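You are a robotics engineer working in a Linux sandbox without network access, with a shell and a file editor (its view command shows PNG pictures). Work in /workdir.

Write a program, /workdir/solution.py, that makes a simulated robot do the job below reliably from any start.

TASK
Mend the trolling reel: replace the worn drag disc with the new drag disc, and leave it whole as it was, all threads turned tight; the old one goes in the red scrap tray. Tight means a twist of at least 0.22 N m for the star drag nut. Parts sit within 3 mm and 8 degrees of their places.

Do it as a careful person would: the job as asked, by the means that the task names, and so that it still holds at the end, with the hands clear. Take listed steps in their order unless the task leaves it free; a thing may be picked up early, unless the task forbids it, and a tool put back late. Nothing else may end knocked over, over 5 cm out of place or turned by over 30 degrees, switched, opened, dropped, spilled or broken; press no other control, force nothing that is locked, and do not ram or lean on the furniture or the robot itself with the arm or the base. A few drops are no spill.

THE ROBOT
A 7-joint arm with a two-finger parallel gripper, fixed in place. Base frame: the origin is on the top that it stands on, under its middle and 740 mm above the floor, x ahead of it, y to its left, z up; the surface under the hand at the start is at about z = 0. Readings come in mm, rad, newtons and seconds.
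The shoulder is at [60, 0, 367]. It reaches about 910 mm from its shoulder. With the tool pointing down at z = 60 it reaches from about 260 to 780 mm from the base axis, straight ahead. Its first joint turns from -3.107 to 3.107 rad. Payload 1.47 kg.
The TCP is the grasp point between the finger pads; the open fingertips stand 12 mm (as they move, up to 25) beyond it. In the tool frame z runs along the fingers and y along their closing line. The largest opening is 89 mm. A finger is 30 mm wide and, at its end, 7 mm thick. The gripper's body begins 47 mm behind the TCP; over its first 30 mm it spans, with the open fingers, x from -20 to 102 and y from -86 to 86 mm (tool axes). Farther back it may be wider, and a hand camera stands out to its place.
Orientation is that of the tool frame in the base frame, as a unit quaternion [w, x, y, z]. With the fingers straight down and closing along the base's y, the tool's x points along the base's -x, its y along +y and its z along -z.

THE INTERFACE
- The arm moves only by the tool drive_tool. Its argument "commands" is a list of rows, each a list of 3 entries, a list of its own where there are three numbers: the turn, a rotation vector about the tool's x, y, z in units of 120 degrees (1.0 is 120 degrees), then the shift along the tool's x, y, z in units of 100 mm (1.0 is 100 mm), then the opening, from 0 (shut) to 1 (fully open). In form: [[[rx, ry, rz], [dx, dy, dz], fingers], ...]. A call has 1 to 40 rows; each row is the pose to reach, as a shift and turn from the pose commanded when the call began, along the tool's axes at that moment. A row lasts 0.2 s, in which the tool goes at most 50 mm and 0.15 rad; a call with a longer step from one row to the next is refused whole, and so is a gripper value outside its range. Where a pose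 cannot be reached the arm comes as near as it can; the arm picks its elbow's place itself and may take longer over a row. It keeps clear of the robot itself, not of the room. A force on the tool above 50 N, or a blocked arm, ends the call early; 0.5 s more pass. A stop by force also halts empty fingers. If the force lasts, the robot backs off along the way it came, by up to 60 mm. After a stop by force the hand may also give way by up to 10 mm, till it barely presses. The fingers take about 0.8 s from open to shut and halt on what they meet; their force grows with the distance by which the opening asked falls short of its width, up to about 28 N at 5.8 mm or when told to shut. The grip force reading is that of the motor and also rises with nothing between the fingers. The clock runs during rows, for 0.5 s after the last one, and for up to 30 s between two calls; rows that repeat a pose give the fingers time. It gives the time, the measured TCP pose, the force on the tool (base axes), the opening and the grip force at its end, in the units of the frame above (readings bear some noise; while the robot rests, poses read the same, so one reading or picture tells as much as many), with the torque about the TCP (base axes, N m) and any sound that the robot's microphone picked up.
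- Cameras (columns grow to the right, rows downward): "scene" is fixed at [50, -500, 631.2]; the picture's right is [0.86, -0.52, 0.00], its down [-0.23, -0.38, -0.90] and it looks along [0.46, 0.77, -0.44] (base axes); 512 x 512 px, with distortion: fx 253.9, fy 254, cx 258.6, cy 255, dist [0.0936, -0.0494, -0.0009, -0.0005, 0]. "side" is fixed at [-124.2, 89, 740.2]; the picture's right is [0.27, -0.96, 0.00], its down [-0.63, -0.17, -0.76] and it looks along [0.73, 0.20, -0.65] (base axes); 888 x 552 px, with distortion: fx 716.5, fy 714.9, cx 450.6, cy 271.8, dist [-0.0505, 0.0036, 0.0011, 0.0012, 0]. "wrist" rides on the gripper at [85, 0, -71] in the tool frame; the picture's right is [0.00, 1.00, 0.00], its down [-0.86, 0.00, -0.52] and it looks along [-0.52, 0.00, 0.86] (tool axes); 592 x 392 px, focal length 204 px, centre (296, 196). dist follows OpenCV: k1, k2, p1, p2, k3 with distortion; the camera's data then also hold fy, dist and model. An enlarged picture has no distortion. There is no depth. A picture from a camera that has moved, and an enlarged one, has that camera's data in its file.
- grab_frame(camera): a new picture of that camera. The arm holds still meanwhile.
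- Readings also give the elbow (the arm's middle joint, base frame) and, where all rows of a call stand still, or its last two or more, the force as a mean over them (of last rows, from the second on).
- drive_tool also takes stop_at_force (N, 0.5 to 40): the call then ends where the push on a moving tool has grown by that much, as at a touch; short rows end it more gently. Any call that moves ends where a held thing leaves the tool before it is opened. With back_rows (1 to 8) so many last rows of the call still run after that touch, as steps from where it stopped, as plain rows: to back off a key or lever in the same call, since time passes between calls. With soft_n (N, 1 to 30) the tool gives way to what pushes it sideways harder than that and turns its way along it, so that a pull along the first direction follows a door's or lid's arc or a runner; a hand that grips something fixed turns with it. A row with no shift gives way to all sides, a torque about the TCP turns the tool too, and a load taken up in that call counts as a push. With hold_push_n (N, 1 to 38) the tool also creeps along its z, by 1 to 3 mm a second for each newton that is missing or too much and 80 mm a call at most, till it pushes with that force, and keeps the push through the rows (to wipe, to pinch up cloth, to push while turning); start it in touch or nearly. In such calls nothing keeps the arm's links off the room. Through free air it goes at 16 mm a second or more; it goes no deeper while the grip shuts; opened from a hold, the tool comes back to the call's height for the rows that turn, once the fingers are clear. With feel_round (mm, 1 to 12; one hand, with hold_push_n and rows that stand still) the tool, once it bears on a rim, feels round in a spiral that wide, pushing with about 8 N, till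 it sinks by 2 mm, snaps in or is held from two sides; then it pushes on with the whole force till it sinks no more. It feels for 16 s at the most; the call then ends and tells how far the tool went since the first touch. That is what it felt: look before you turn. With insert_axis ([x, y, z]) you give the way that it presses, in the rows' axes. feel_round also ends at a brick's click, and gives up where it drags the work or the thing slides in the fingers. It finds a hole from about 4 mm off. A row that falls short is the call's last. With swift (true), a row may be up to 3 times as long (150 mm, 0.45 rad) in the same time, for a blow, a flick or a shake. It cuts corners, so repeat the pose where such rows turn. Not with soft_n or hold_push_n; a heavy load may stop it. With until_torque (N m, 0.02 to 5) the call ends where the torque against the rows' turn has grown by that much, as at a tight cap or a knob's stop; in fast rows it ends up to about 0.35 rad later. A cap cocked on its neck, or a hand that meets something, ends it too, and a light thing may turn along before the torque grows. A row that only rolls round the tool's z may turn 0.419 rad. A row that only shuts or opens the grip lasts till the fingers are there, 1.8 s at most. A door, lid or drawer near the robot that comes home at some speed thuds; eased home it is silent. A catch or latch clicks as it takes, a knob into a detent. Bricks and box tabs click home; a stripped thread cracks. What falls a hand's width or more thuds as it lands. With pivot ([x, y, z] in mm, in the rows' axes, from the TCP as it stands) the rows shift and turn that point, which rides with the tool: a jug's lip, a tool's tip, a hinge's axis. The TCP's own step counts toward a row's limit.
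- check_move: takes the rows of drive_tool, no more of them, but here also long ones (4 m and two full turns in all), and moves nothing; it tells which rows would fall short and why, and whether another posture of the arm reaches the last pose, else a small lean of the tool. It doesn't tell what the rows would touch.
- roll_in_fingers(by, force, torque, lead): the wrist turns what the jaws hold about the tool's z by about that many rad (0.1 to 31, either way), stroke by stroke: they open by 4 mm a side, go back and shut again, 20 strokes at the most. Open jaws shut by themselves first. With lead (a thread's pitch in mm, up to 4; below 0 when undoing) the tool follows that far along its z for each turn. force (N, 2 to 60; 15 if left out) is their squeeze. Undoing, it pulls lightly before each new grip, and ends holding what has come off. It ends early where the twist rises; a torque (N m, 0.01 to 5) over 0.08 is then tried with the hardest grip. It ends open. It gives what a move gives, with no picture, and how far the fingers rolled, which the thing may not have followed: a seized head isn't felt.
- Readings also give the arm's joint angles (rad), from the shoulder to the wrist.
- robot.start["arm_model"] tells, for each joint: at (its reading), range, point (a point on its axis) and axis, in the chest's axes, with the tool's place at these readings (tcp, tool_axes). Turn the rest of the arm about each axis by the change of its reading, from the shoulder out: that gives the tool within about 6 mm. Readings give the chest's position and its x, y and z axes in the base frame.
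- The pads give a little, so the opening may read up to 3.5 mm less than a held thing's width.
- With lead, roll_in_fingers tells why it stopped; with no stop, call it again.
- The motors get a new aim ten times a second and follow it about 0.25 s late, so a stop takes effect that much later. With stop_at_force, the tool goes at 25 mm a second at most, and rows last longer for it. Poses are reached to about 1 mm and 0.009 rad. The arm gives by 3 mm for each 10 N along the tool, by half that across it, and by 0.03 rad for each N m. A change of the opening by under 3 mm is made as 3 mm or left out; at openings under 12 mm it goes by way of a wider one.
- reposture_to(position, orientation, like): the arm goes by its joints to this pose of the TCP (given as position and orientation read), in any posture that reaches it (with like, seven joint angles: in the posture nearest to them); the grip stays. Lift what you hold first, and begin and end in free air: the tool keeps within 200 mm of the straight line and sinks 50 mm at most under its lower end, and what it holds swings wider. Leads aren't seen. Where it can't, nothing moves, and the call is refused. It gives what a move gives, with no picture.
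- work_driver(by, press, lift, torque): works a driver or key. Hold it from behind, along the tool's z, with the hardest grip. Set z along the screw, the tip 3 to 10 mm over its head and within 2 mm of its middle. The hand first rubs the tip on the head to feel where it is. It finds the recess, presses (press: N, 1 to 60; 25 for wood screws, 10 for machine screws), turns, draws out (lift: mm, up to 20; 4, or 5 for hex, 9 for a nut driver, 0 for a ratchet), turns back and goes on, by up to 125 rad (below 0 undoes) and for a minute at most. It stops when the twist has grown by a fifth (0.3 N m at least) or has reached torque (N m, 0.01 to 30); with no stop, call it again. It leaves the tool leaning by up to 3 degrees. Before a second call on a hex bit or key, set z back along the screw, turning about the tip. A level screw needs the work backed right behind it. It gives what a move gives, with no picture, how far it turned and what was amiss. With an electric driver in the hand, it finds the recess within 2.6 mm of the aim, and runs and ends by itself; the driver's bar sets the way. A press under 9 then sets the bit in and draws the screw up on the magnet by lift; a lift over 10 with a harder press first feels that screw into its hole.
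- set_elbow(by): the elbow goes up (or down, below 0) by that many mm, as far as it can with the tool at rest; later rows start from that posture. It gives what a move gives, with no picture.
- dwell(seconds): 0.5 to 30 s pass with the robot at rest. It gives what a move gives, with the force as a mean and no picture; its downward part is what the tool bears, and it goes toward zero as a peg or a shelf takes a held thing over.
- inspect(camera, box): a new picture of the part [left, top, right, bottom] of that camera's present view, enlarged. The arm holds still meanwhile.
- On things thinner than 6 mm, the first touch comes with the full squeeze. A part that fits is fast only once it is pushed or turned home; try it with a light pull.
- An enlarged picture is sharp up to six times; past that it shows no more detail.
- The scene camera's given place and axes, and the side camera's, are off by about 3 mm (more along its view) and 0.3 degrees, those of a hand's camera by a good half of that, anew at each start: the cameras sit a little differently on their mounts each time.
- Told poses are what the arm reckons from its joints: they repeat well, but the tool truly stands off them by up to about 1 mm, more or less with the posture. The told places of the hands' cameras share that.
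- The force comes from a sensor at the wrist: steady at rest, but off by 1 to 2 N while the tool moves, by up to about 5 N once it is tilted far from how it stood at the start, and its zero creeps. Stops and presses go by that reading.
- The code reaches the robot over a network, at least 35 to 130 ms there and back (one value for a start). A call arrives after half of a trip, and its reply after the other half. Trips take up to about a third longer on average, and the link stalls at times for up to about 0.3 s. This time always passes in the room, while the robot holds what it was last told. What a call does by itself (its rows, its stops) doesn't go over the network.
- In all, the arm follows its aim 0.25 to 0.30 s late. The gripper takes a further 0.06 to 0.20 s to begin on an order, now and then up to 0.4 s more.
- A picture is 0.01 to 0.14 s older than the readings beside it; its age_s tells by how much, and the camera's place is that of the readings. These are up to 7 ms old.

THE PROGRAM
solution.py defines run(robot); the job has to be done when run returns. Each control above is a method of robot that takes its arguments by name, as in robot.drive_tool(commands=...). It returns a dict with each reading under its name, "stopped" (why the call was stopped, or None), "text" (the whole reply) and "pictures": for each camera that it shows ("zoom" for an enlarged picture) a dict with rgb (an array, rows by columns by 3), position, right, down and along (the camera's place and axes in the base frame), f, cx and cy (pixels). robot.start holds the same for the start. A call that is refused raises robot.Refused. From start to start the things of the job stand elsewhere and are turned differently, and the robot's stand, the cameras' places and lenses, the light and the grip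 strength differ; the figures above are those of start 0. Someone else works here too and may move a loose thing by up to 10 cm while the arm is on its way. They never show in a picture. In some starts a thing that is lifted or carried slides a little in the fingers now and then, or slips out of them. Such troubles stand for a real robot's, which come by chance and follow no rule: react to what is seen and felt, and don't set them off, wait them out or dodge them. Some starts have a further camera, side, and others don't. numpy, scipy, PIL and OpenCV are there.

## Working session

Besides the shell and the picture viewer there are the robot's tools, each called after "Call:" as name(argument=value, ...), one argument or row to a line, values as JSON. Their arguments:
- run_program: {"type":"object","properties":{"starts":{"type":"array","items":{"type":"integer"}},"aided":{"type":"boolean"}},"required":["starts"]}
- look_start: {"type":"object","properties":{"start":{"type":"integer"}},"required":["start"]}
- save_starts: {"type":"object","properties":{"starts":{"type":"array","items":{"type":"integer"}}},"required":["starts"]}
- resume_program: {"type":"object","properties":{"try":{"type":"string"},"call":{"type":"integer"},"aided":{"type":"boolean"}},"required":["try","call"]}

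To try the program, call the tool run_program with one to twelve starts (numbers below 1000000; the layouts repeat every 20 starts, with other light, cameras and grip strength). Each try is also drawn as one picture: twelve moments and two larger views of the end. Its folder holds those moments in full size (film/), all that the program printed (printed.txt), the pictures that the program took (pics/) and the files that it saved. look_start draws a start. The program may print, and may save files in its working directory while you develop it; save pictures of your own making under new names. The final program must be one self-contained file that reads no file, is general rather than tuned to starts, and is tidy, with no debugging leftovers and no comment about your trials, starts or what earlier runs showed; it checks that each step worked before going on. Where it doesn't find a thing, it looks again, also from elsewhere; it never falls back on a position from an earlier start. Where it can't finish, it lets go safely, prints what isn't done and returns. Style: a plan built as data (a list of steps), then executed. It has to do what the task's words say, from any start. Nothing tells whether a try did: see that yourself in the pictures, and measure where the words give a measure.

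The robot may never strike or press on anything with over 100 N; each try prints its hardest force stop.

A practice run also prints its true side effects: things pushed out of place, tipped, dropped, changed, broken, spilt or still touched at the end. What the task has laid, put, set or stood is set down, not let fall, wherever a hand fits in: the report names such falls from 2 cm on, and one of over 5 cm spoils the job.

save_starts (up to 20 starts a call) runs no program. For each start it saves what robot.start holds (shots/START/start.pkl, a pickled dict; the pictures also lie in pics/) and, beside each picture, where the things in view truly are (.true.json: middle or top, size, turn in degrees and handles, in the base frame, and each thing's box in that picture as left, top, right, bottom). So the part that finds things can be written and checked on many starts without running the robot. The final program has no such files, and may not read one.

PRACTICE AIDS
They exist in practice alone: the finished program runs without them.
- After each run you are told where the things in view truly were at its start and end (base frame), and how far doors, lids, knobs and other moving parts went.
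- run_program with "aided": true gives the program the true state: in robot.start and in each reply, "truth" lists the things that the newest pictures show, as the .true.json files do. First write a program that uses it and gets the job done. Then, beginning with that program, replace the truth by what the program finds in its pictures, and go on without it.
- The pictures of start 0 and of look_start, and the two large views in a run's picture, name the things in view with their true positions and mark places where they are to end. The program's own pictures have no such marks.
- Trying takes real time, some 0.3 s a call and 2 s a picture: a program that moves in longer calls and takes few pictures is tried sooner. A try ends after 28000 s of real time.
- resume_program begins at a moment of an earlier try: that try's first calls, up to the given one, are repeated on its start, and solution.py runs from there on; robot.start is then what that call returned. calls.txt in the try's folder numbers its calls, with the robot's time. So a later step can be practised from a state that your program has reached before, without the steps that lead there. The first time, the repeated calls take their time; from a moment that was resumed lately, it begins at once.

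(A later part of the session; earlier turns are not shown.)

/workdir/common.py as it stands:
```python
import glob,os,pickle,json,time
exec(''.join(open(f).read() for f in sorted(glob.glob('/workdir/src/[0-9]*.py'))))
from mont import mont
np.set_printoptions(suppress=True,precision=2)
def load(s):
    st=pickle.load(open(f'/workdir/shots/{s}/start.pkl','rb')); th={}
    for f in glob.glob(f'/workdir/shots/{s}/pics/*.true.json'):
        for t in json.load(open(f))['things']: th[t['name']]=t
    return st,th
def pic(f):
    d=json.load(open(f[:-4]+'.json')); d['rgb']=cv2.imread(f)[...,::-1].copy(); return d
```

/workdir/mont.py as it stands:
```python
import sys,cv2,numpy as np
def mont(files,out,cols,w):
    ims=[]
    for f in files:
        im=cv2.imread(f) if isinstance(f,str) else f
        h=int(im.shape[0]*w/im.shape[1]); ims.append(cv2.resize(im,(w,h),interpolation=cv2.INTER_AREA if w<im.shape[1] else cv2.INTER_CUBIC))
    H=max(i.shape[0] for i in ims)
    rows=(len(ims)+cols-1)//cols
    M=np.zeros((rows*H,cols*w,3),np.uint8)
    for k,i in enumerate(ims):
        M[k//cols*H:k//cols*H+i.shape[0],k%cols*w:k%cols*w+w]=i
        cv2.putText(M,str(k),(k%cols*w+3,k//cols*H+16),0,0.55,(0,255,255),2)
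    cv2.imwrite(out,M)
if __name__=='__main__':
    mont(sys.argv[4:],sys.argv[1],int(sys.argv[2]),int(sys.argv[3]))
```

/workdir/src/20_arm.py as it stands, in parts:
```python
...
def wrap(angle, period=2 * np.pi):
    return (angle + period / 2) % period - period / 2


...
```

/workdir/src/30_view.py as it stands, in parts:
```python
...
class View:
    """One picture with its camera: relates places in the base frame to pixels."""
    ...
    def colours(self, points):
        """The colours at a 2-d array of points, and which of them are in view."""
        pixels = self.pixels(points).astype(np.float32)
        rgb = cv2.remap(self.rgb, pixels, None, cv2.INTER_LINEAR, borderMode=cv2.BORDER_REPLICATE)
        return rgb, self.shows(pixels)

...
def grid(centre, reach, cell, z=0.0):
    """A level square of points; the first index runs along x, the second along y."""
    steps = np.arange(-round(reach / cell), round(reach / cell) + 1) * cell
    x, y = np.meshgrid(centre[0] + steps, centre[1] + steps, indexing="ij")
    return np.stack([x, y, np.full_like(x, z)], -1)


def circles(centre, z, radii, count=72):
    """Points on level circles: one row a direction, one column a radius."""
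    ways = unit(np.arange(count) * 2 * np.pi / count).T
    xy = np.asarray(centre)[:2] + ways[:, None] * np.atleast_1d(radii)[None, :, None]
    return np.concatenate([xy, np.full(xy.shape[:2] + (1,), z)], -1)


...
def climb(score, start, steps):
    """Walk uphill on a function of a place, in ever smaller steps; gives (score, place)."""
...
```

Call:
run_program(
  starts=[30,31,32,33,34,35,36,37,38,39],
  aided=true,
)

```text
start 30: the program ran to its end; ended at 32 s after 15 calls; force stops 0; side effects: none; picture: runs/019_start30/film.png
truly, at the start (base frame, mm): new drag disc middle [312.0, 344.0, 17.0], turned -107.0 degrees; reel spool middle [285.0, 570.0, 63.0], turned -90.0 degrees; pressure ring middle [285.0, 570.0, 82.0], turned -90.0 degrees; spacer sleeve middle [285.0, 570.0, 93.0], turned -90.0 degrees; star drag nut middle [285.0, 570.0, 107.0], turned -90.0 degrees; spindle cap middle [285.0, 570.0, 127.0], turned -90.0 degrees; red scrap tray inside top [403.0, 227.0, 4.0], turned -94.0 degrees
truly, at the end (base frame, mm): new drag disc middle [312.0, 344.0, 17.0], turned -107.0 degrees; reel spool middle [285.0, 570.0, 63.0], turned -90.0 degrees; pressure ring middle [285.0, 570.0, 82.0], turned -90.0 degrees; spacer sleeve middle [285.0, 570.0, 93.0], turned -90.0 degrees; star drag nut middle [285.0, 570.0, 107.0], turned -90.0 degrees; spindle cap middle [285.0, 570.0, 127.0], turned -90.0 degrees; red scrap tray inside top [403.0, 227.0, 4.0], turned -94.0 degrees; leaflet middle [574.0, 540.0, 133.0], turned -89.0 degrees; peg stand middle [312.0, 344.0, 12.0], turned -107.0 degrees; red scrap tray middle [403.0, 227.0, 11.0], turned -94.0 degrees

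start 31: the program ran to its end; ended at 34 s after 16 calls; force stops 0; side effects: none; picture: runs/019_start31/film.png
truly, at the start (base frame, mm): new drag disc middle [496.0, 332.0, 17.0], turned -27.0 degrees; reel spool middle [330.0, 285.0, 63.0], turned 0.0 degrees; pressure ring middle [330.0, 285.0, 82.0], turned 0.0 degrees; spacer sleeve middle [330.0, 285.0, 93.0], turned 0.0 degrees; star drag nut middle [330.0, 285.0, 107.0], turned 0.0 degrees; spindle cap middle [330.0, 285.0, 127.0], turned 0.0 degrees; red scrap tray inside top [665.0, 301.0, 4.0], turned 3.0 degrees
truly, at the end (base frame, mm): new drag disc middle [496.0, 332.0, 17.0], turned -27.0 degrees; reel spool middle [330.0, 285.0, 63.0], turned 0.0 degrees; pressure ring middle [330.0, 285.0, 82.0], turned 0.0 degrees; spacer sleeve middle [330.0, 285.0, 93.0], turned 0.0 degrees; star drag nut middle [330.0, 285.0, 107.0], turned 0.0 degrees; spindle cap middle [330.0, 285.0, 127.0], turned 0.0 degrees; red scrap tray inside top [665.0, 301.0, 4.0], turned 3.0 degrees; peg stand middle [496.0, 332.0, 12.0], turned -27.0 degrees; leaflet middle [348.0, 523.0, 133.0], turned -9.0 degrees; red scrap tray middle [665.0, 301.0, 11.0], turned 3.0 degrees

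start 32: the program ran to its end; ended at 33 s after 15 calls; force stops 0; side effects: none; picture: runs/019_start32/film.png
truly, at the start (base frame, mm): new drag disc middle [512.0, 275.0, 17.0], turned -29.0 degrees; reel spool middle [330.0, 285.0, 63.0], turned 0.0 degrees; pressure ring middle [330.0, 285.0, 82.0], turned 0.0 degrees; spacer sleeve middle [330.0, 285.0, 93.0], turned 0.0 degrees; star drag nut middle [330.0, 285.0, 107.0], turned 0.0 degrees; spindle cap middle [330.0, 285.0, 127.0], turned 0.0 degrees; red scrap tray inside top [635.0, 281.0, 4.0], turned -8.0 degrees; leaflet middle [263.0, 494.0, 133.0], turned 3.0 degrees; peg stand middle [512.0, 275.0, 12.0], turned -29.0 degrees; red scrap tray middle [635.0, 281.0, 11.0], turned -8.0 degrees
truly, at the end (base frame, mm): new drag disc middle [512.0, 275.0, 17.0], turned -29.0 degrees; reel spool middle [330.0, 285.0, 63.0], turned 0.0 degrees; pressure ring middle [330.0, 285.0, 82.0], turned 0.0 degrees; spacer sleeve middle [330.0, 285.0, 93.0], turned 0.0 degrees; star drag nut middle [330.0, 285.0, 107.0], turned 0.0 degrees; spindle cap middle [330.0, 285.0, 127.0], turned 0.0 degrees; red scrap tray inside top [635.0, 281.0, 4.0], turned -8.0 degrees; peg stand middle [512.0, 275.0, 12.0], turned -29.0 degrees; leaflet middle [263.0, 494.0, 133.0], turned 3.0 degrees; red scrap tray middle [635.0, 281.0, 11.0], turned -8.0 degrees

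start 33: the program ran to its end; ended at 32 s after 15 calls; force stops 0; side effects: none; picture: runs/019_start33/film.png
truly, at the start (base frame, mm): new drag disc middle [487.0, 164.0, 17.0], turned 36.0 degrees; reel spool middle [330.0, 235.0, 63.0], turned 0.0 degrees; pressure ring middle [330.0, 235.0, 82.0], turned 0.0 degrees; spacer sleeve middle [330.0, 235.0, 93.0], turned 0.0 degrees; star drag nut middle [330.0, 235.0, 107.0], turned 0.0 degrees; spindle cap middle [330.0, 235.0, 127.0], turned 0.0 degrees; red scrap tray inside top [708.0, 217.0, 4.0], turned 31.0 degrees; peg stand middle [487.0, 164.0, 12.0], turned 36.0 degrees
truly, at the end (base frame, mm): new drag disc middle [487.0, 164.0, 17.0], turned 36.0 degrees; reel spool middle [330.0, 235.0, 63.0], turned 0.0 degrees; pressure ring middle [330.0, 235.0, 82.0], turned 0.0 degrees; spacer sleeve middle [330.0, 235.0, 93.0], turned 0.0 degrees; star drag nut middle [330.0, 235.0, 107.0], turned 0.0 degrees; spindle cap middle [330.0, 235.0, 127.0], turned 0.0 degrees; red scrap tray inside top [708.0, 217.0, 4.0], turned 31.0 degrees; peg stand middle [487.0, 164.0, 12.0], turned 36.0 degrees; leaflet middle [419.0, 447.0, 133.0], turned -8.0 degrees; red scrap tray middle [708.0, 217.0, 11.0], turned 31.0 degrees

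start 34: the program ran to its end; ended at 35 s after 16 calls; force stops 0; side effects: none; picture: runs/019_start34/film.png
truly, at the start (base frame, mm): new drag disc middle [551.0, -446.0, 17.0], turned -33.0 degrees; reel spool middle [435.0, -315.0, 63.0], turned -45.0 degrees; pressure ring middle [435.0, -315.0, 82.0], turned -45.0 degrees; spacer sleeve middle [435.0, -315.0, 93.0], turned -45.0 degrees; star drag nut middle [435.0, -315.0, 107.0], turned -45.0 degrees; spindle cap middle [435.0, -315.0, 127.0], turned -45.0 degrees; red scrap tray inside top [435.0, -517.0, 4.0], turned -78.0 degrees; leaflet middle [517.0, -77.0, 133.0], turned -39.0 degrees
truly, at the end (base frame, mm): new drag disc middle [551.0, -446.0, 17.0], turned -33.0 degrees; reel spool middle [435.0, -315.0, 63.0], turned -45.0 degrees; pressure ring middle [435.0, -315.0, 82.0], turned -45.0 degrees; spacer sleeve middle [435.0, -315.0, 93.0], turned -45.0 degrees; star drag nut middle [435.0, -315.0, 107.0], turned -45.0 degrees; spindle cap middle [435.0, -315.0, 127.0], turned -45.0 degrees; red scrap tray inside top [435.0, -517.0, 4.0], turned -78.0 degrees; red scrap tray middle [435.0, -517.0, 11.0], turned -78.0 degrees; peg stand middle [551.0, -446.0, 12.0], turned -33.0 degrees; leaflet middle [517.0, -77.0, 133.0], turned -39.0 degrees

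start 35: the program ran to its end; ended at 34 s after 16 calls; force stops 0; side effects: none; picture: runs/019_start35/film.png
truly, at the start (base frame, mm): new drag disc middle [455.0, 239.0, 17.0], turned -21.0 degrees; reel spool middle [280.0, 285.0, 63.0], turned 0.0 degrees; pressure ring middle [280.0, 285.0, 82.0], turned 0.0 degrees; spacer sleeve middle [280.0, 285.0, 93.0], turned 0.0 degrees; star drag nut middle [280.0, 285.0, 107.0], turned 0.0 degrees; spindle cap middle [280.0, 285.0, 127.0], turned 0.0 degrees; red scrap tray inside top [623.0, 312.0, 4.0], turned -33.0 degrees
truly, at the end (base frame, mm): new drag disc middle [455.0, 239.0, 17.0], turned -21.0 degrees; reel spool middle [280.0, 285.0, 63.0], turned 0.0 degrees; pressure ring middle [280.0, 285.0, 82.0], turned 0.0 degrees; spacer sleeve middle [280.0, 285.0, 93.0], turned 0.0 degrees; star drag nut middle [280.0, 285.0, 107.0], turned 0.0 degrees; spindle cap middle [280.0, 285.0, 127.0], turned 0.0 degrees; red scrap tray inside top [623.0, 312.0, 4.0], turned -33.0 degrees; peg stand middle [455.0, 239.0, 12.0], turned -21.0 degrees; leaflet middle [180.0, 497.0, 133.0], turned 2.0 degrees; red scrap tray middle [623.0, 312.0, 11.0], turned -33.0 degrees

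start 36: the program ran to its end; ended at 35 s after 16 calls; force stops 0; side effects: none; picture: runs/019_start36/film.png
truly, at the start (base frame, mm): new drag disc middle [493.0, 345.0, 17.0], turned 28.0 degrees; reel spool middle [330.0, 285.0, 63.0], turned 0.0 degrees; pressure ring middle [330.0, 285.0, 82.0], turned 0.0 degrees; spacer sleeve middle [330.0, 285.0, 93.0], turned 0.0 degrees; star drag nut middle [330.0, 285.0, 107.0], turned 0.0 degrees; spindle cap middle [330.0, 285.0, 127.0], turned 0.0 degrees; red scrap tray inside top [685.0, 317.0, 4.0], turned -22.0 degrees
truly, at the end (base frame, mm): new drag disc middle [493.0, 345.0, 17.0], turned 28.0 degrees; reel spool middle [330.0, 285.0, 63.0], turned 0.0 degrees; pressure ring middle [330.0, 285.0, 82.0], turned 0.0 degrees; spacer sleeve middle [330.0, 285.0, 93.0], turned 0.0 degrees; star drag nut middle [330.0, 285.0, 107.0], turned 0.0 degrees; spindle cap middle [330.0, 285.0, 127.0], turned 0.0 degrees; red scrap tray inside top [685.0, 317.0, 4.0], turned -22.0 degrees; peg stand middle [493.0, 345.0, 12.0], turned 28.0 degrees; leaflet middle [282.0, 555.0, 133.0], turned -2.0 degrees; red scrap tray middle [685.0, 317.0, 11.0], turned -22.0 degrees

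start 37: the program ran to its end; ended at 33 s after 16 calls; force stops 0; side effects: none; picture: runs/019_start37/film.png
truly, at the start (base frame, mm): new drag disc middle [518.0, 211.0, 17.0], turned 4.0 degrees; reel spool middle [330.0, 285.0, 63.0], turned 0.0 degrees; pressure ring middle [330.0, 285.0, 82.0], turned 0.0 degrees; spacer sleeve middle [330.0, 285.0, 93.0], turned 0.0 degrees; star drag nut middle [330.0, 285.0, 107.0], turned 0.0 degrees; spindle cap middle [330.0, 285.0, 127.0], turned 0.0 degrees; red scrap tray inside top [639.0, 233.0, 4.0], turned -8.0 degrees; peg stand middle [518.0, 211.0, 12.0], turned 4.0 degrees; leaflet middle [423.0, 511.0, 133.0], turned -13.0 degrees
truly, at the end (base frame, mm): new drag disc middle [518.0, 211.0, 17.0], turned 4.0 degrees; reel spool middle [330.0, 285.0, 63.0], turned 0.0 degrees; pressure ring middle [330.0, 285.0, 82.0], turned 0.0 degrees; spacer sleeve middle [330.0, 285.0, 93.0], turned 0.0 degrees; star drag nut middle [330.0, 285.0, 107.0], turned 0.0 degrees; spindle cap middle [330.0, 285.0, 127.0], turned 0.0 degrees; red scrap tray inside top [639.0, 233.0, 4.0], turned -8.0 degrees; peg stand middle [518.0, 211.0, 12.0], turned 4.0 degrees; leaflet middle [423.0, 511.0, 133.0], turned -13.0 degrees; red scrap tray middle [639.0, 233.0, 11.0], turned -8.0 degrees

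start 38: the program ran to its end; ended at 33 s after 15 calls; force stops 0; side effects: none; picture: runs/019_start38/film.png
truly, at the start (base frame, mm): new drag disc middle [567.0, 274.0, 17.0], turned 8.0 degrees; reel spool middle [380.0, 285.0, 63.0], turned 0.0 degrees; pressure ring middle [380.0, 285.0, 82.0], turned 0.0 degrees; spacer sleeve middle [380.0, 285.0, 93.0], turned 0.0 degrees; star drag nut middle [380.0, 285.0, 107.0], turned 0.0 degrees; spindle cap middle [380.0, 285.0, 127.0], turned 0.0 degrees; red scrap tray inside top [702.0, 189.0, 4.0], turned 29.0 degrees; peg stand middle [567.0, 274.0, 12.0], turned 8.0 degrees; leaflet middle [354.0, 538.0, 133.0], turned 4.0 degrees
truly, at the end (base frame, mm): new drag disc middle [567.0, 274.0, 17.0], turned 8.0 degrees; reel spool middle [380.0, 285.0, 63.0], turned 0.0 degrees; pressure ring middle [380.0, 285.0, 82.0], turned 0.0 degrees; spacer sleeve middle [380.0, 285.0, 93.0], turned 0.0 degrees; star drag nut middle [380.0, 285.0, 107.0], turned 0.0 degrees; spindle cap middle [380.0, 285.0, 127.0], turned 0.0 degrees; red scrap tray inside top [702.0, 189.0, 4.0], turned 29.0 degrees; peg stand middle [567.0, 274.0, 12.0], turned 8.0 degrees; leaflet middle [354.0, 538.0, 133.0], turned 4.0 degrees; red scrap tray middle [702.0, 189.0, 11.0], turned 29.0 degrees

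start 39: the program ran to its end; ended at 32 s after 15 calls; force stops 0; side effects: none; picture: runs/019_start39/film.png
truly, at the start (base frame, mm): new drag disc middle [425.0, 168.0, 17.0], turned 36.0 degrees; reel spool middle [280.0, 235.0, 63.0], turned 0.0 degrees; pressure ring middle [280.0, 235.0, 82.0], turned 0.0 degrees; spacer sleeve middle [280.0, 235.0, 93.0], turned 0.0 degrees; star drag nut middle [280.0, 235.0, 107.0], turned 0.0 degrees; spindle cap middle [280.0, 235.0, 127.0], turned 0.0 degrees; red scrap tray inside top [644.0, 207.0, 4.0], turned -3.0 degrees; leaflet middle [341.0, 455.0, 133.0], turned -1.0 degrees; peg stand middle [425.0, 168.0, 12.0], turned 36.0 degrees; red scrap tray middle [644.0, 207.0, 11.0], turned -3.0 degrees
truly, at the end (base frame, mm): new drag disc middle [425.0, 168.0, 17.0], turned 36.0 degrees; reel spool middle [280.0, 235.0, 63.0], turned 0.0 degrees; pressure ring middle [280.0, 235.0, 82.0], turned 0.0 degrees; spacer sleeve middle [280.0, 235.0, 93.0], turned 0.0 degrees; star drag nut middle [280.0, 235.0, 107.0], turned 0.0 degrees; spindle cap middle [280.0, 235.0, 127.0], turned 0.0 degrees; red scrap tray inside top [644.0, 207.0, 4.0], turned -3.0 degrees; peg stand middle [425.0, 168.0, 12.0], turned 36.0 degrees; leaflet middle [341.0, 455.0, 133.0], turned -1.0 degrees; red scrap tray middle [644.0, 207.0, 11.0], turned -3.0 degrees
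```

```bash
cd /workdir; ls runs/018_start20; cat >> common.py <<'E'
def survey(s):
    d=pickle.load(open(glob.glob(f'/workdir/runs/01[89]_start{s}/**/survey.pkl',recursive=True)[0],'rb')); th={}
    for o in [d['start']]+d['shots']:
        for t in o.get('truth',[]): th[t['name']]=t
    return d,th
E
cat > t3.py <<'E'
from common import *
ims=[]
for s in (20,26,30,34):
    d,th=survey(s); P=grid(d['reel'],500,4.0)
    for o in d['shots'][:3]:
        v=View(o['pictures']['wrist'],True); rgb,sh=v.colours(P); ims.append((rgb*sh[...,None])[::-1,::-1,::-1].astype(np.uint8))
    v=View(d['start']['pictures']['scene']); rgb,sh=v.colours(P); ims.append((rgb*sh[...,None])[::-1,::-1,::-1].astype(np.uint8))
mont(ims,'v/m.png',4,400)
E
python3 t3.py
```

```text
calls.txt
film
film.png
pics
printed.txt
solution.py
survey.pkl
```

View /workdir/v/m.png

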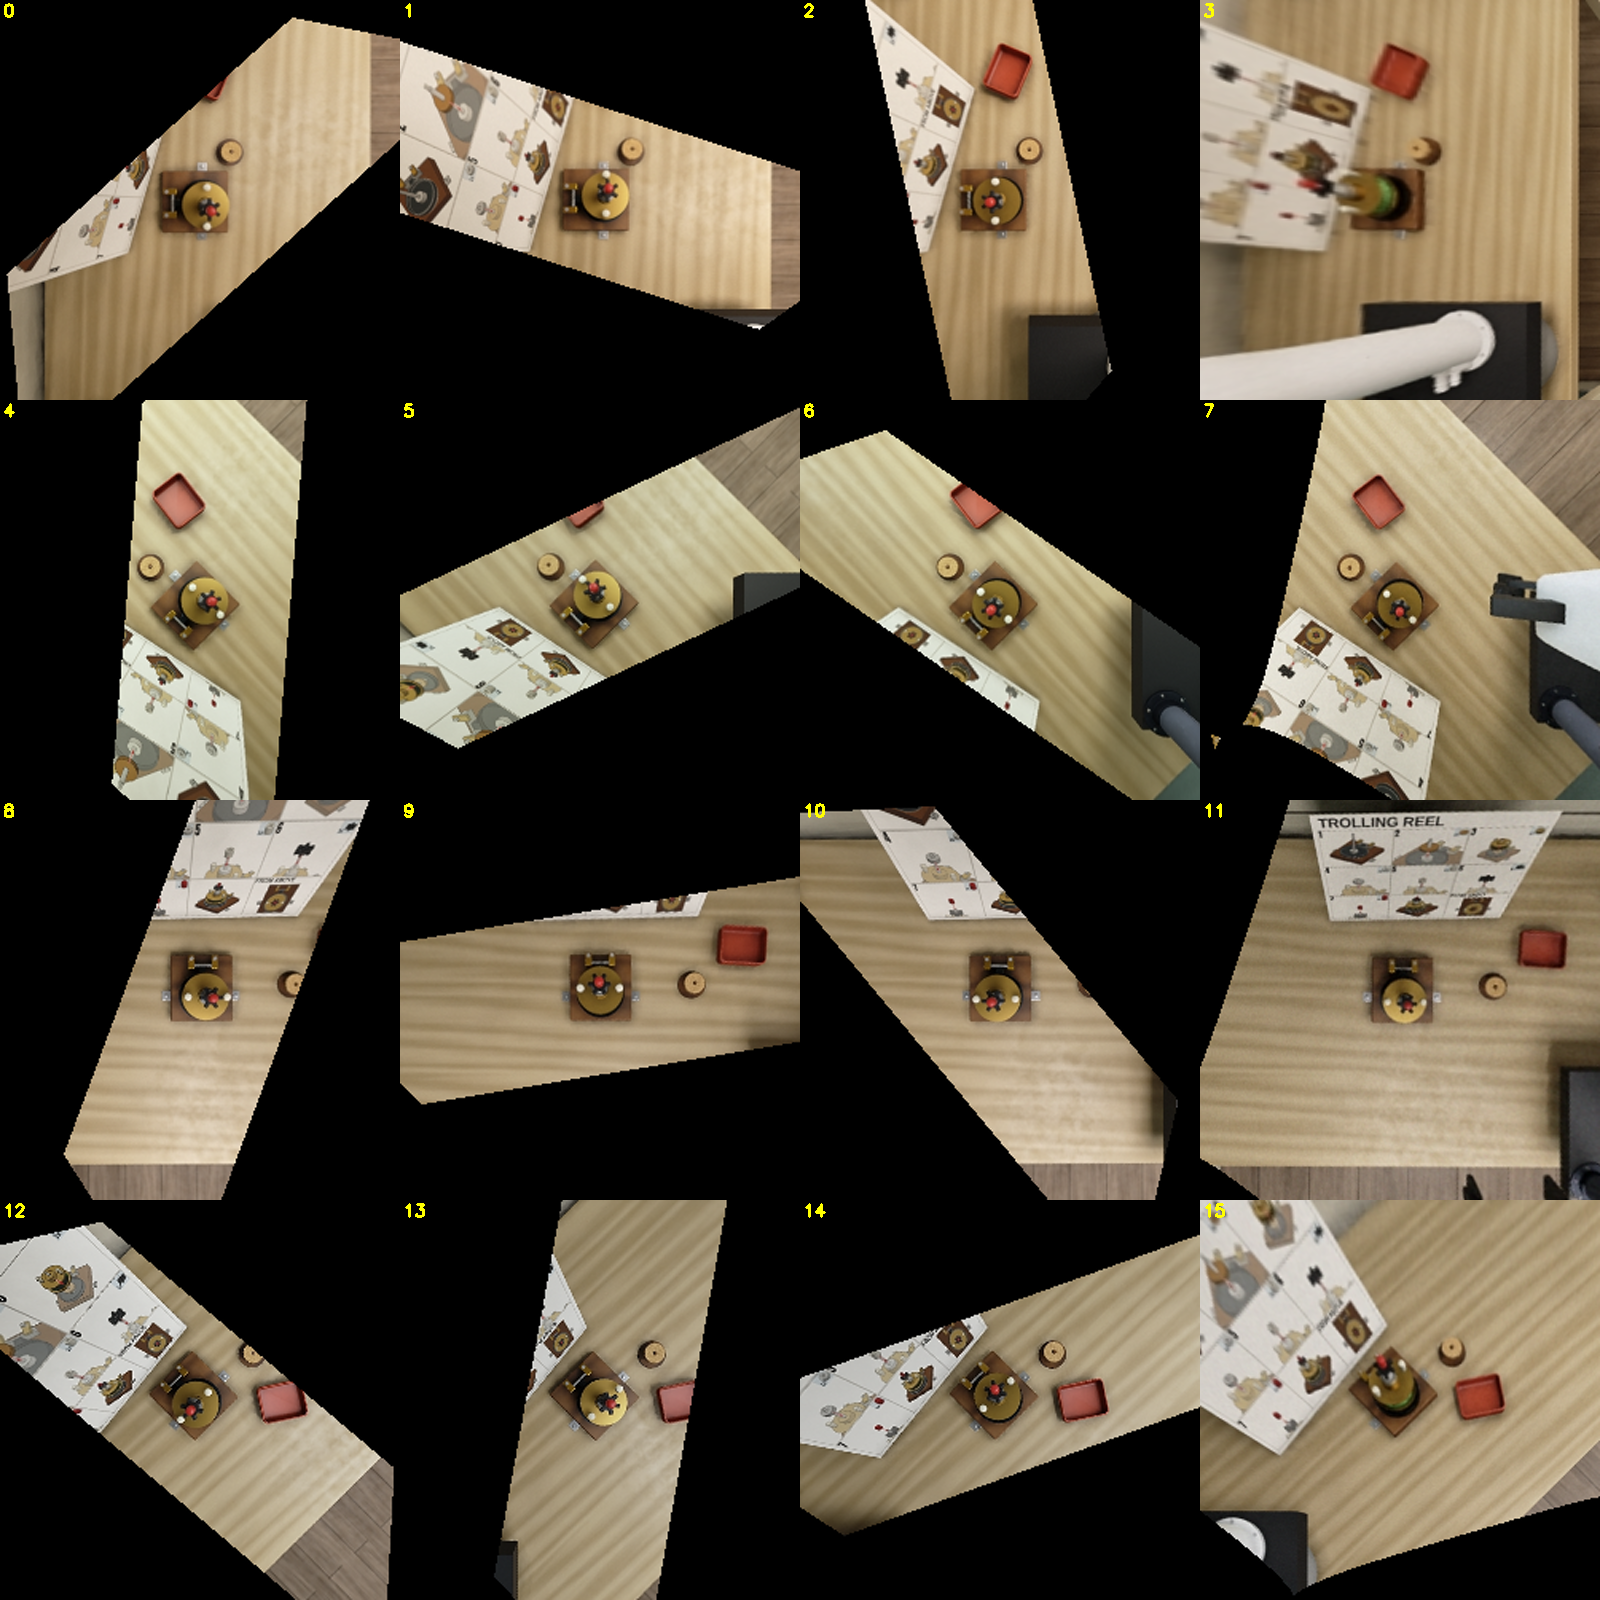

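```bash
cd /workdir; cat > t4.py <<'E'
from common import *
def bare_table(view, points, cell):
    rgb, shown = view.colours(points)
    logs = ndimage.gaussian_filter(np.log(rgb + 10), (0.7, 0.7, 0))
    edges = np.sqrt(sum(g ** 2 for g in np.gradient(logs, cell, axis=(0, 1)))).max(-1)
    tint = np.stack([logs[..., 0] - logs[..., 1], logs[..., 1] - logs[..., 2], logs.mean(-1)], -1)
    smooth = shown & (edges < 0.012)
    tint -= np.median(tint[smooth & (tint[..., 1] > 0.15)], axis=0)
    return smooth & (abs(tint[..., 0]) < 0.06) & (tint[..., 1] > -0.2) & (tint[..., 2] > -0.7), shown
ims=[]
for s in range(20,40):
    d,th=survey(s); P=grid(d['reel'],500,4.0)
    vs=[View(o['pictures']['wrist'],True) for o in d['shots'][:3]]
    r=[bare_table(v,P,4.0) for v in vs]
    free=np.any([x[0] for x in r],0); seen=np.any([x[1] for x in r],0)
    img=np.zeros(P.shape,np.float32); n=0
    for v in vs: rgb,sh=v.colours(P); img+=rgb*sh[...,None]; n=n+sh
    img/=np.maximum(n,1)[...,None]
    img[free]=img[free]*[0.4,1,0.4]
    ims.append(img[::-1,::-1,::-1].astype(np.uint8))
mont(ims,'v/m.png',5,330)
E
python3 t4.py
```

```text
(no output)
```

View /workdir/v/m.png

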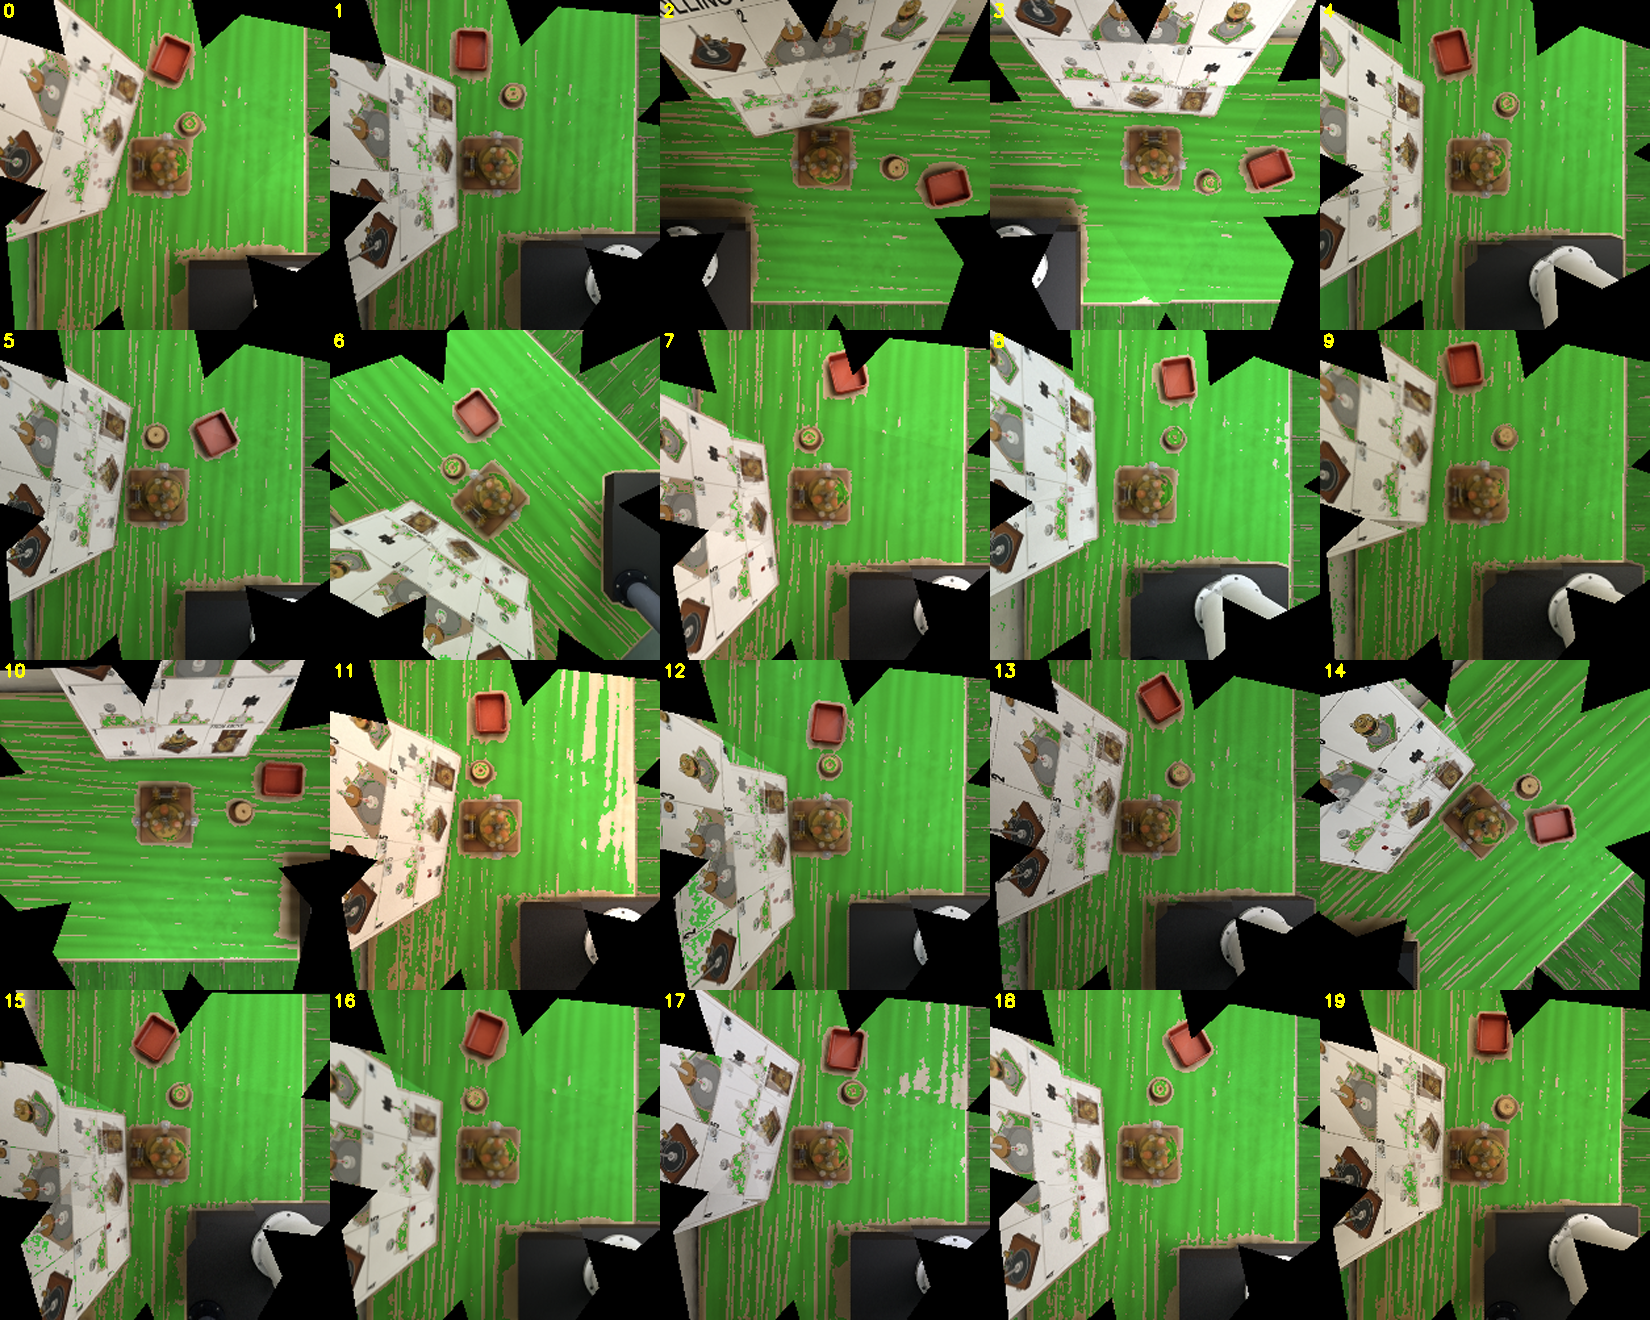

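```bash
cd /workdir; cat > t5.py <<'E'
from common import *
def outline(view, xy, radius, foot, top):
    """How sharply the picture changes across the outline of an upright cylinder at xy."""
    points = circles(xy, top, [radius - 1.0, radius + 1.0])
    near = (points[:, 1, :2] - points[:, 0, :2]) @ (view.origin[:2] - xy) > 2.0 * radius
    points[near, :, 2] = foot
    rgb, shown = view.colours(points)
    return np.mean(np.sqrt(np.linalg.norm(rgb[:, 0] - rgb[:, 1], axis=-1)) * shown.all(1))
def harmonic(view,xy,z,radii,n):
    rgb,sh=view.colours(circles(xy,z,radii))
    ring=rgb.min(-1).mean(1) if n==2 else -rgb.max(-1).mean(1)
    w=np.exp(1j*n*np.arange(72)*2*np.pi/72)
    return (ring*w).mean()/ (ring.std()+1e-6)
for s in range(20,40):
    d,th=survey(s); c=np.array(th['spindle cap']['centre'][:2]); yaw=np.radians(th['reel spool']['yaw'])
    res={}
    for name,(r,f,t) in dict(cap=(8,119,131),flange=(50,62,66)).items():
        A=[];B=[];sc=[]
        for o in d['shots'][3:]:
            v=View(o['pictures']['wrist'],True)
            P=grid(d['reel'],16,2.0)[...,:2].reshape(-1,2)
            p0=max(P,key=lambda p:outline(v,p,r,f,t))
            q,p=climb(lambda p:outline(v,p,r,f,t),p0,(1,.4,.15)); sc.append(q)
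            w,x,y,z=o['orientation']; R=Rotation.from_quat([x,y,z,w]).as_matrix()
            A.append(np.hstack([np.eye(2),-R[:2,:2]])); B.append(p)
        A=np.vstack(A);B=np.hstack(B); x=np.linalg.lstsq(A,B,rcond=None)[0]
        res[name]=x
        print(s,name,'err',x[:2]-c,'cam',x[2:],'res %.2f'%np.abs(A@x-B).max(),'q %.1f'%min(sc),end=' | ')
    k=0;n=0
    for o in d['shots'][3:]:
        w,x,y,z=o['orientation']; R=Rotation.from_quat([x,y,z,w]).as_matrix()
        v=View(o['pictures']['wrist'],True,R@[*res['cap'][2:],0])
        k+=harmonic(v,res['cap'][:2],86,[35,38,41],2)/3; n+=harmonic(v,res['cap'][:2],112,[16,18,20],6)/3
    print('knob %.2f %.1f'%(abs(k),np.degrees(wrap(np.angle(k)/2-yaw,np.pi))),'nut %.2f %.1f'%(abs(n),np.degrees(wrap(np.angle(n)/6-yaw,np.pi/3))))
E
python3 t5.py
```

```text
Traceback (most recent call last):
  File "/workdir/t5.py", line 24, in <module>
    w,x,y,z=o['orientation']; R=Rotation.from_quat([x,y,z,w]).as_matrix()
            ~^^^^^^^^^^^^^^^
KeyError: 'orientation'
```

```bash
cd /workdir; sed -i "s/w,x,y,z=o\['orientation'\]; R=Rotation.from_quat(\[x,y,z,w\]).as_matrix()/R=toolR(o['pictures']['wrist'])/" t5.py; cat >> common.py <<'E'
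def toolR(p):
    x=-0.857*np.array(p['down'])-0.515*np.array(p['along']); y=np.array(p['right']); return np.stack([x,y,np.cross(x,y)],1)
E
python3 t5.py
```

```text
20 cap err [ 0.63 -0.17] cam [-0.57  1.98] res 0.08 q 10.4 | 20 flange err [ 0.62 -0.3 ] cam [-0.14  1.99] res 0.02 q 8.9 | knob 0.21 -5.8 nut 0.50 0.0
21 cap err [ 0.61 -0.08] cam [-2.46 -1.4 ] res 0.10 q 9.8 | 21 flange err [ 0.61 -0.2 ] cam [-2.03 -1.63] res 0.08 q 8.8 | knob 0.20 -5.2 nut 0.50 0.2
22 cap err [ 0.82 -0.12] cam [-1.05 -1.58] res 0.15 q 9.6 | 22 flange err [ 0.72 -0.08] cam [-0.66 -1.54] res 0.10 q 8.7 | knob 0.24 -4.5 nut 0.54 0.1
23 cap err [0.38 0.72] cam [-0.52  2.53] res 0.16 q 11.2 | 23 flange err [0.38 1.05] cam [0.19 2.74] res 0.18 q 9.3 | knob 0.22 -4.6 nut 0.52 0.1
24 cap err [ 0.22 -0.2 ] cam [-0.03 -0.4 ] res 0.23 q 9.9 | 24 flange err [ 0.3  -0.25] cam [ 0.64 -0.31] res 0.24 q 9.3 | knob 0.21 -4.5 nut 0.51 0.2
25 cap err [-0.47  0.12] cam [-1.52 -0.99] res 0.22 q 10.5 | 25 flange err [-0.47  0.18] cam [-0.86 -0.93] res 0.06 q 9.0 | knob 0.24 -4.5 nut 0.54 -0.0
26 cap err [ 0.22 -1.02] cam [-0.76  0.95] res 0.08 q 11.2 | 26 flange err [ 0.08 -1.15] cam [-0.2   0.97] res 0.14 q 9.2 | knob 0.25 -2.8 nut 0.54 0.1
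27 cap err [0.13 0.17] cam [-0.3  -0.86] res 0.20 q 10.8 | 27 flange err [0.15 0.13] cam [ 0.13 -1.06] res 0.07 q 9.1 | knob 0.21 -6.0 nut 0.51 0.2
28 cap err [ 0.   -0.23] cam [1.02 1.22] res 0.14 q 10.7 | 28 flange err [ 0.29 -0.72] cam [2.63 1.75] res 0.68 q 7.2 | knob 0.22 -3.2 nut 0.53 -0.1
29 cap err [ 0.42 -0.55] cam [2.07 0.4 ] res 0.01 q 8.3 | 29 flange err [ 0.38 -0.67] cam [2.09 0.32] res 0.15 q 7.2 | knob 0.23 -3.6 nut 0.52 0.0
30 cap err [-0.4   0.05] cam [-1.36 -0.35] res 0.05 q 10.4 | 30 flange err [-0.15 -0.1 ] cam [-1.17 -0.29] res 0.05 q 9.3 | knob 0.24 -3.2 nut 0.55 0.2
31 cap err [-0.21  0.58] cam [-3.39  1.08] res 0.08 q 11.7 | 31 flange err [-0.61  0.38] cam [-2.61  1.14] res 0.21 q 8.2 | knob 0.22 -5.4 nut 0.52 0.2
32 cap err [ 0.08 -0.38] cam [-0.33 -1.23] res 0.26 q 10.4 | 32 flange err [-0.02 -0.59] cam [ 0.04 -1.42] res 0.24 q 8.7 | knob 0.23 -4.7 nut 0.53 -0.0
33 cap err [-0.27  0.56] cam [1.45 1.46] res 0.29 q 9.5 | 33 flange err [-0.52  0.66] cam [2.13 1.19] res 0.10 q 7.0 | knob 0.20 -5.7 nut 0.51 0.4
34 cap err [ 0.75 -0.1 ] cam [-1.91  0.61] res 0.14 q 11.1 | 34 flange err [ 0.63 -0.15] cam [-1.31  0.49] res 0.10 q 9.3 | knob 0.23 -5.3 nut 0.51 0.0
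35 cap err [-0.3  -0.75] cam [ 0.21 -0.76] res 0.08 q 10.0 | 35 flange err [-0.37 -0.78] cam [ 0.69 -1.06] res 0.07 q 8.4 | knob 0.23 -3.4 nut 0.53 0.0
36 cap err [0.28 0.55] cam [-1.47 -2.03] res 0.17 q 9.2 | 36 flange err [0.13 0.3 ] cam [-1.18 -2.17] res 0.14 q 7.9 | knob 0.21 -4.5 nut 0.51 -0.0
37 cap err [-0.25  0.02] cam [ 0.16 -0.51] res 0.17 q 9.7 | 37 flange err [-0.25 -0.07] cam [ 0.3 -0.6] res 0.09 q 8.8 | knob 0.19 -5.8 nut 0.51 0.2
38 cap err [-0.13 -0.35] cam [-1.19 -0.04] res 0.18 q 10.1 | 38 flange err [-0.18 -0.45] cam [-1.21 -0.03] res 0.10 q 9.0 | knob 0.21 -3.7 nut 0.51 0.1
39 cap err [-0.1  -0.35] cam [-0.02 -1.86] res 0.11 q 10.9 | 39 flange err [-0.03 -0.13] cam [ 1.02 -1.65] res 1.01 q 7.4 | knob 0.23 -4.6 nut 0.53 -0.1
```

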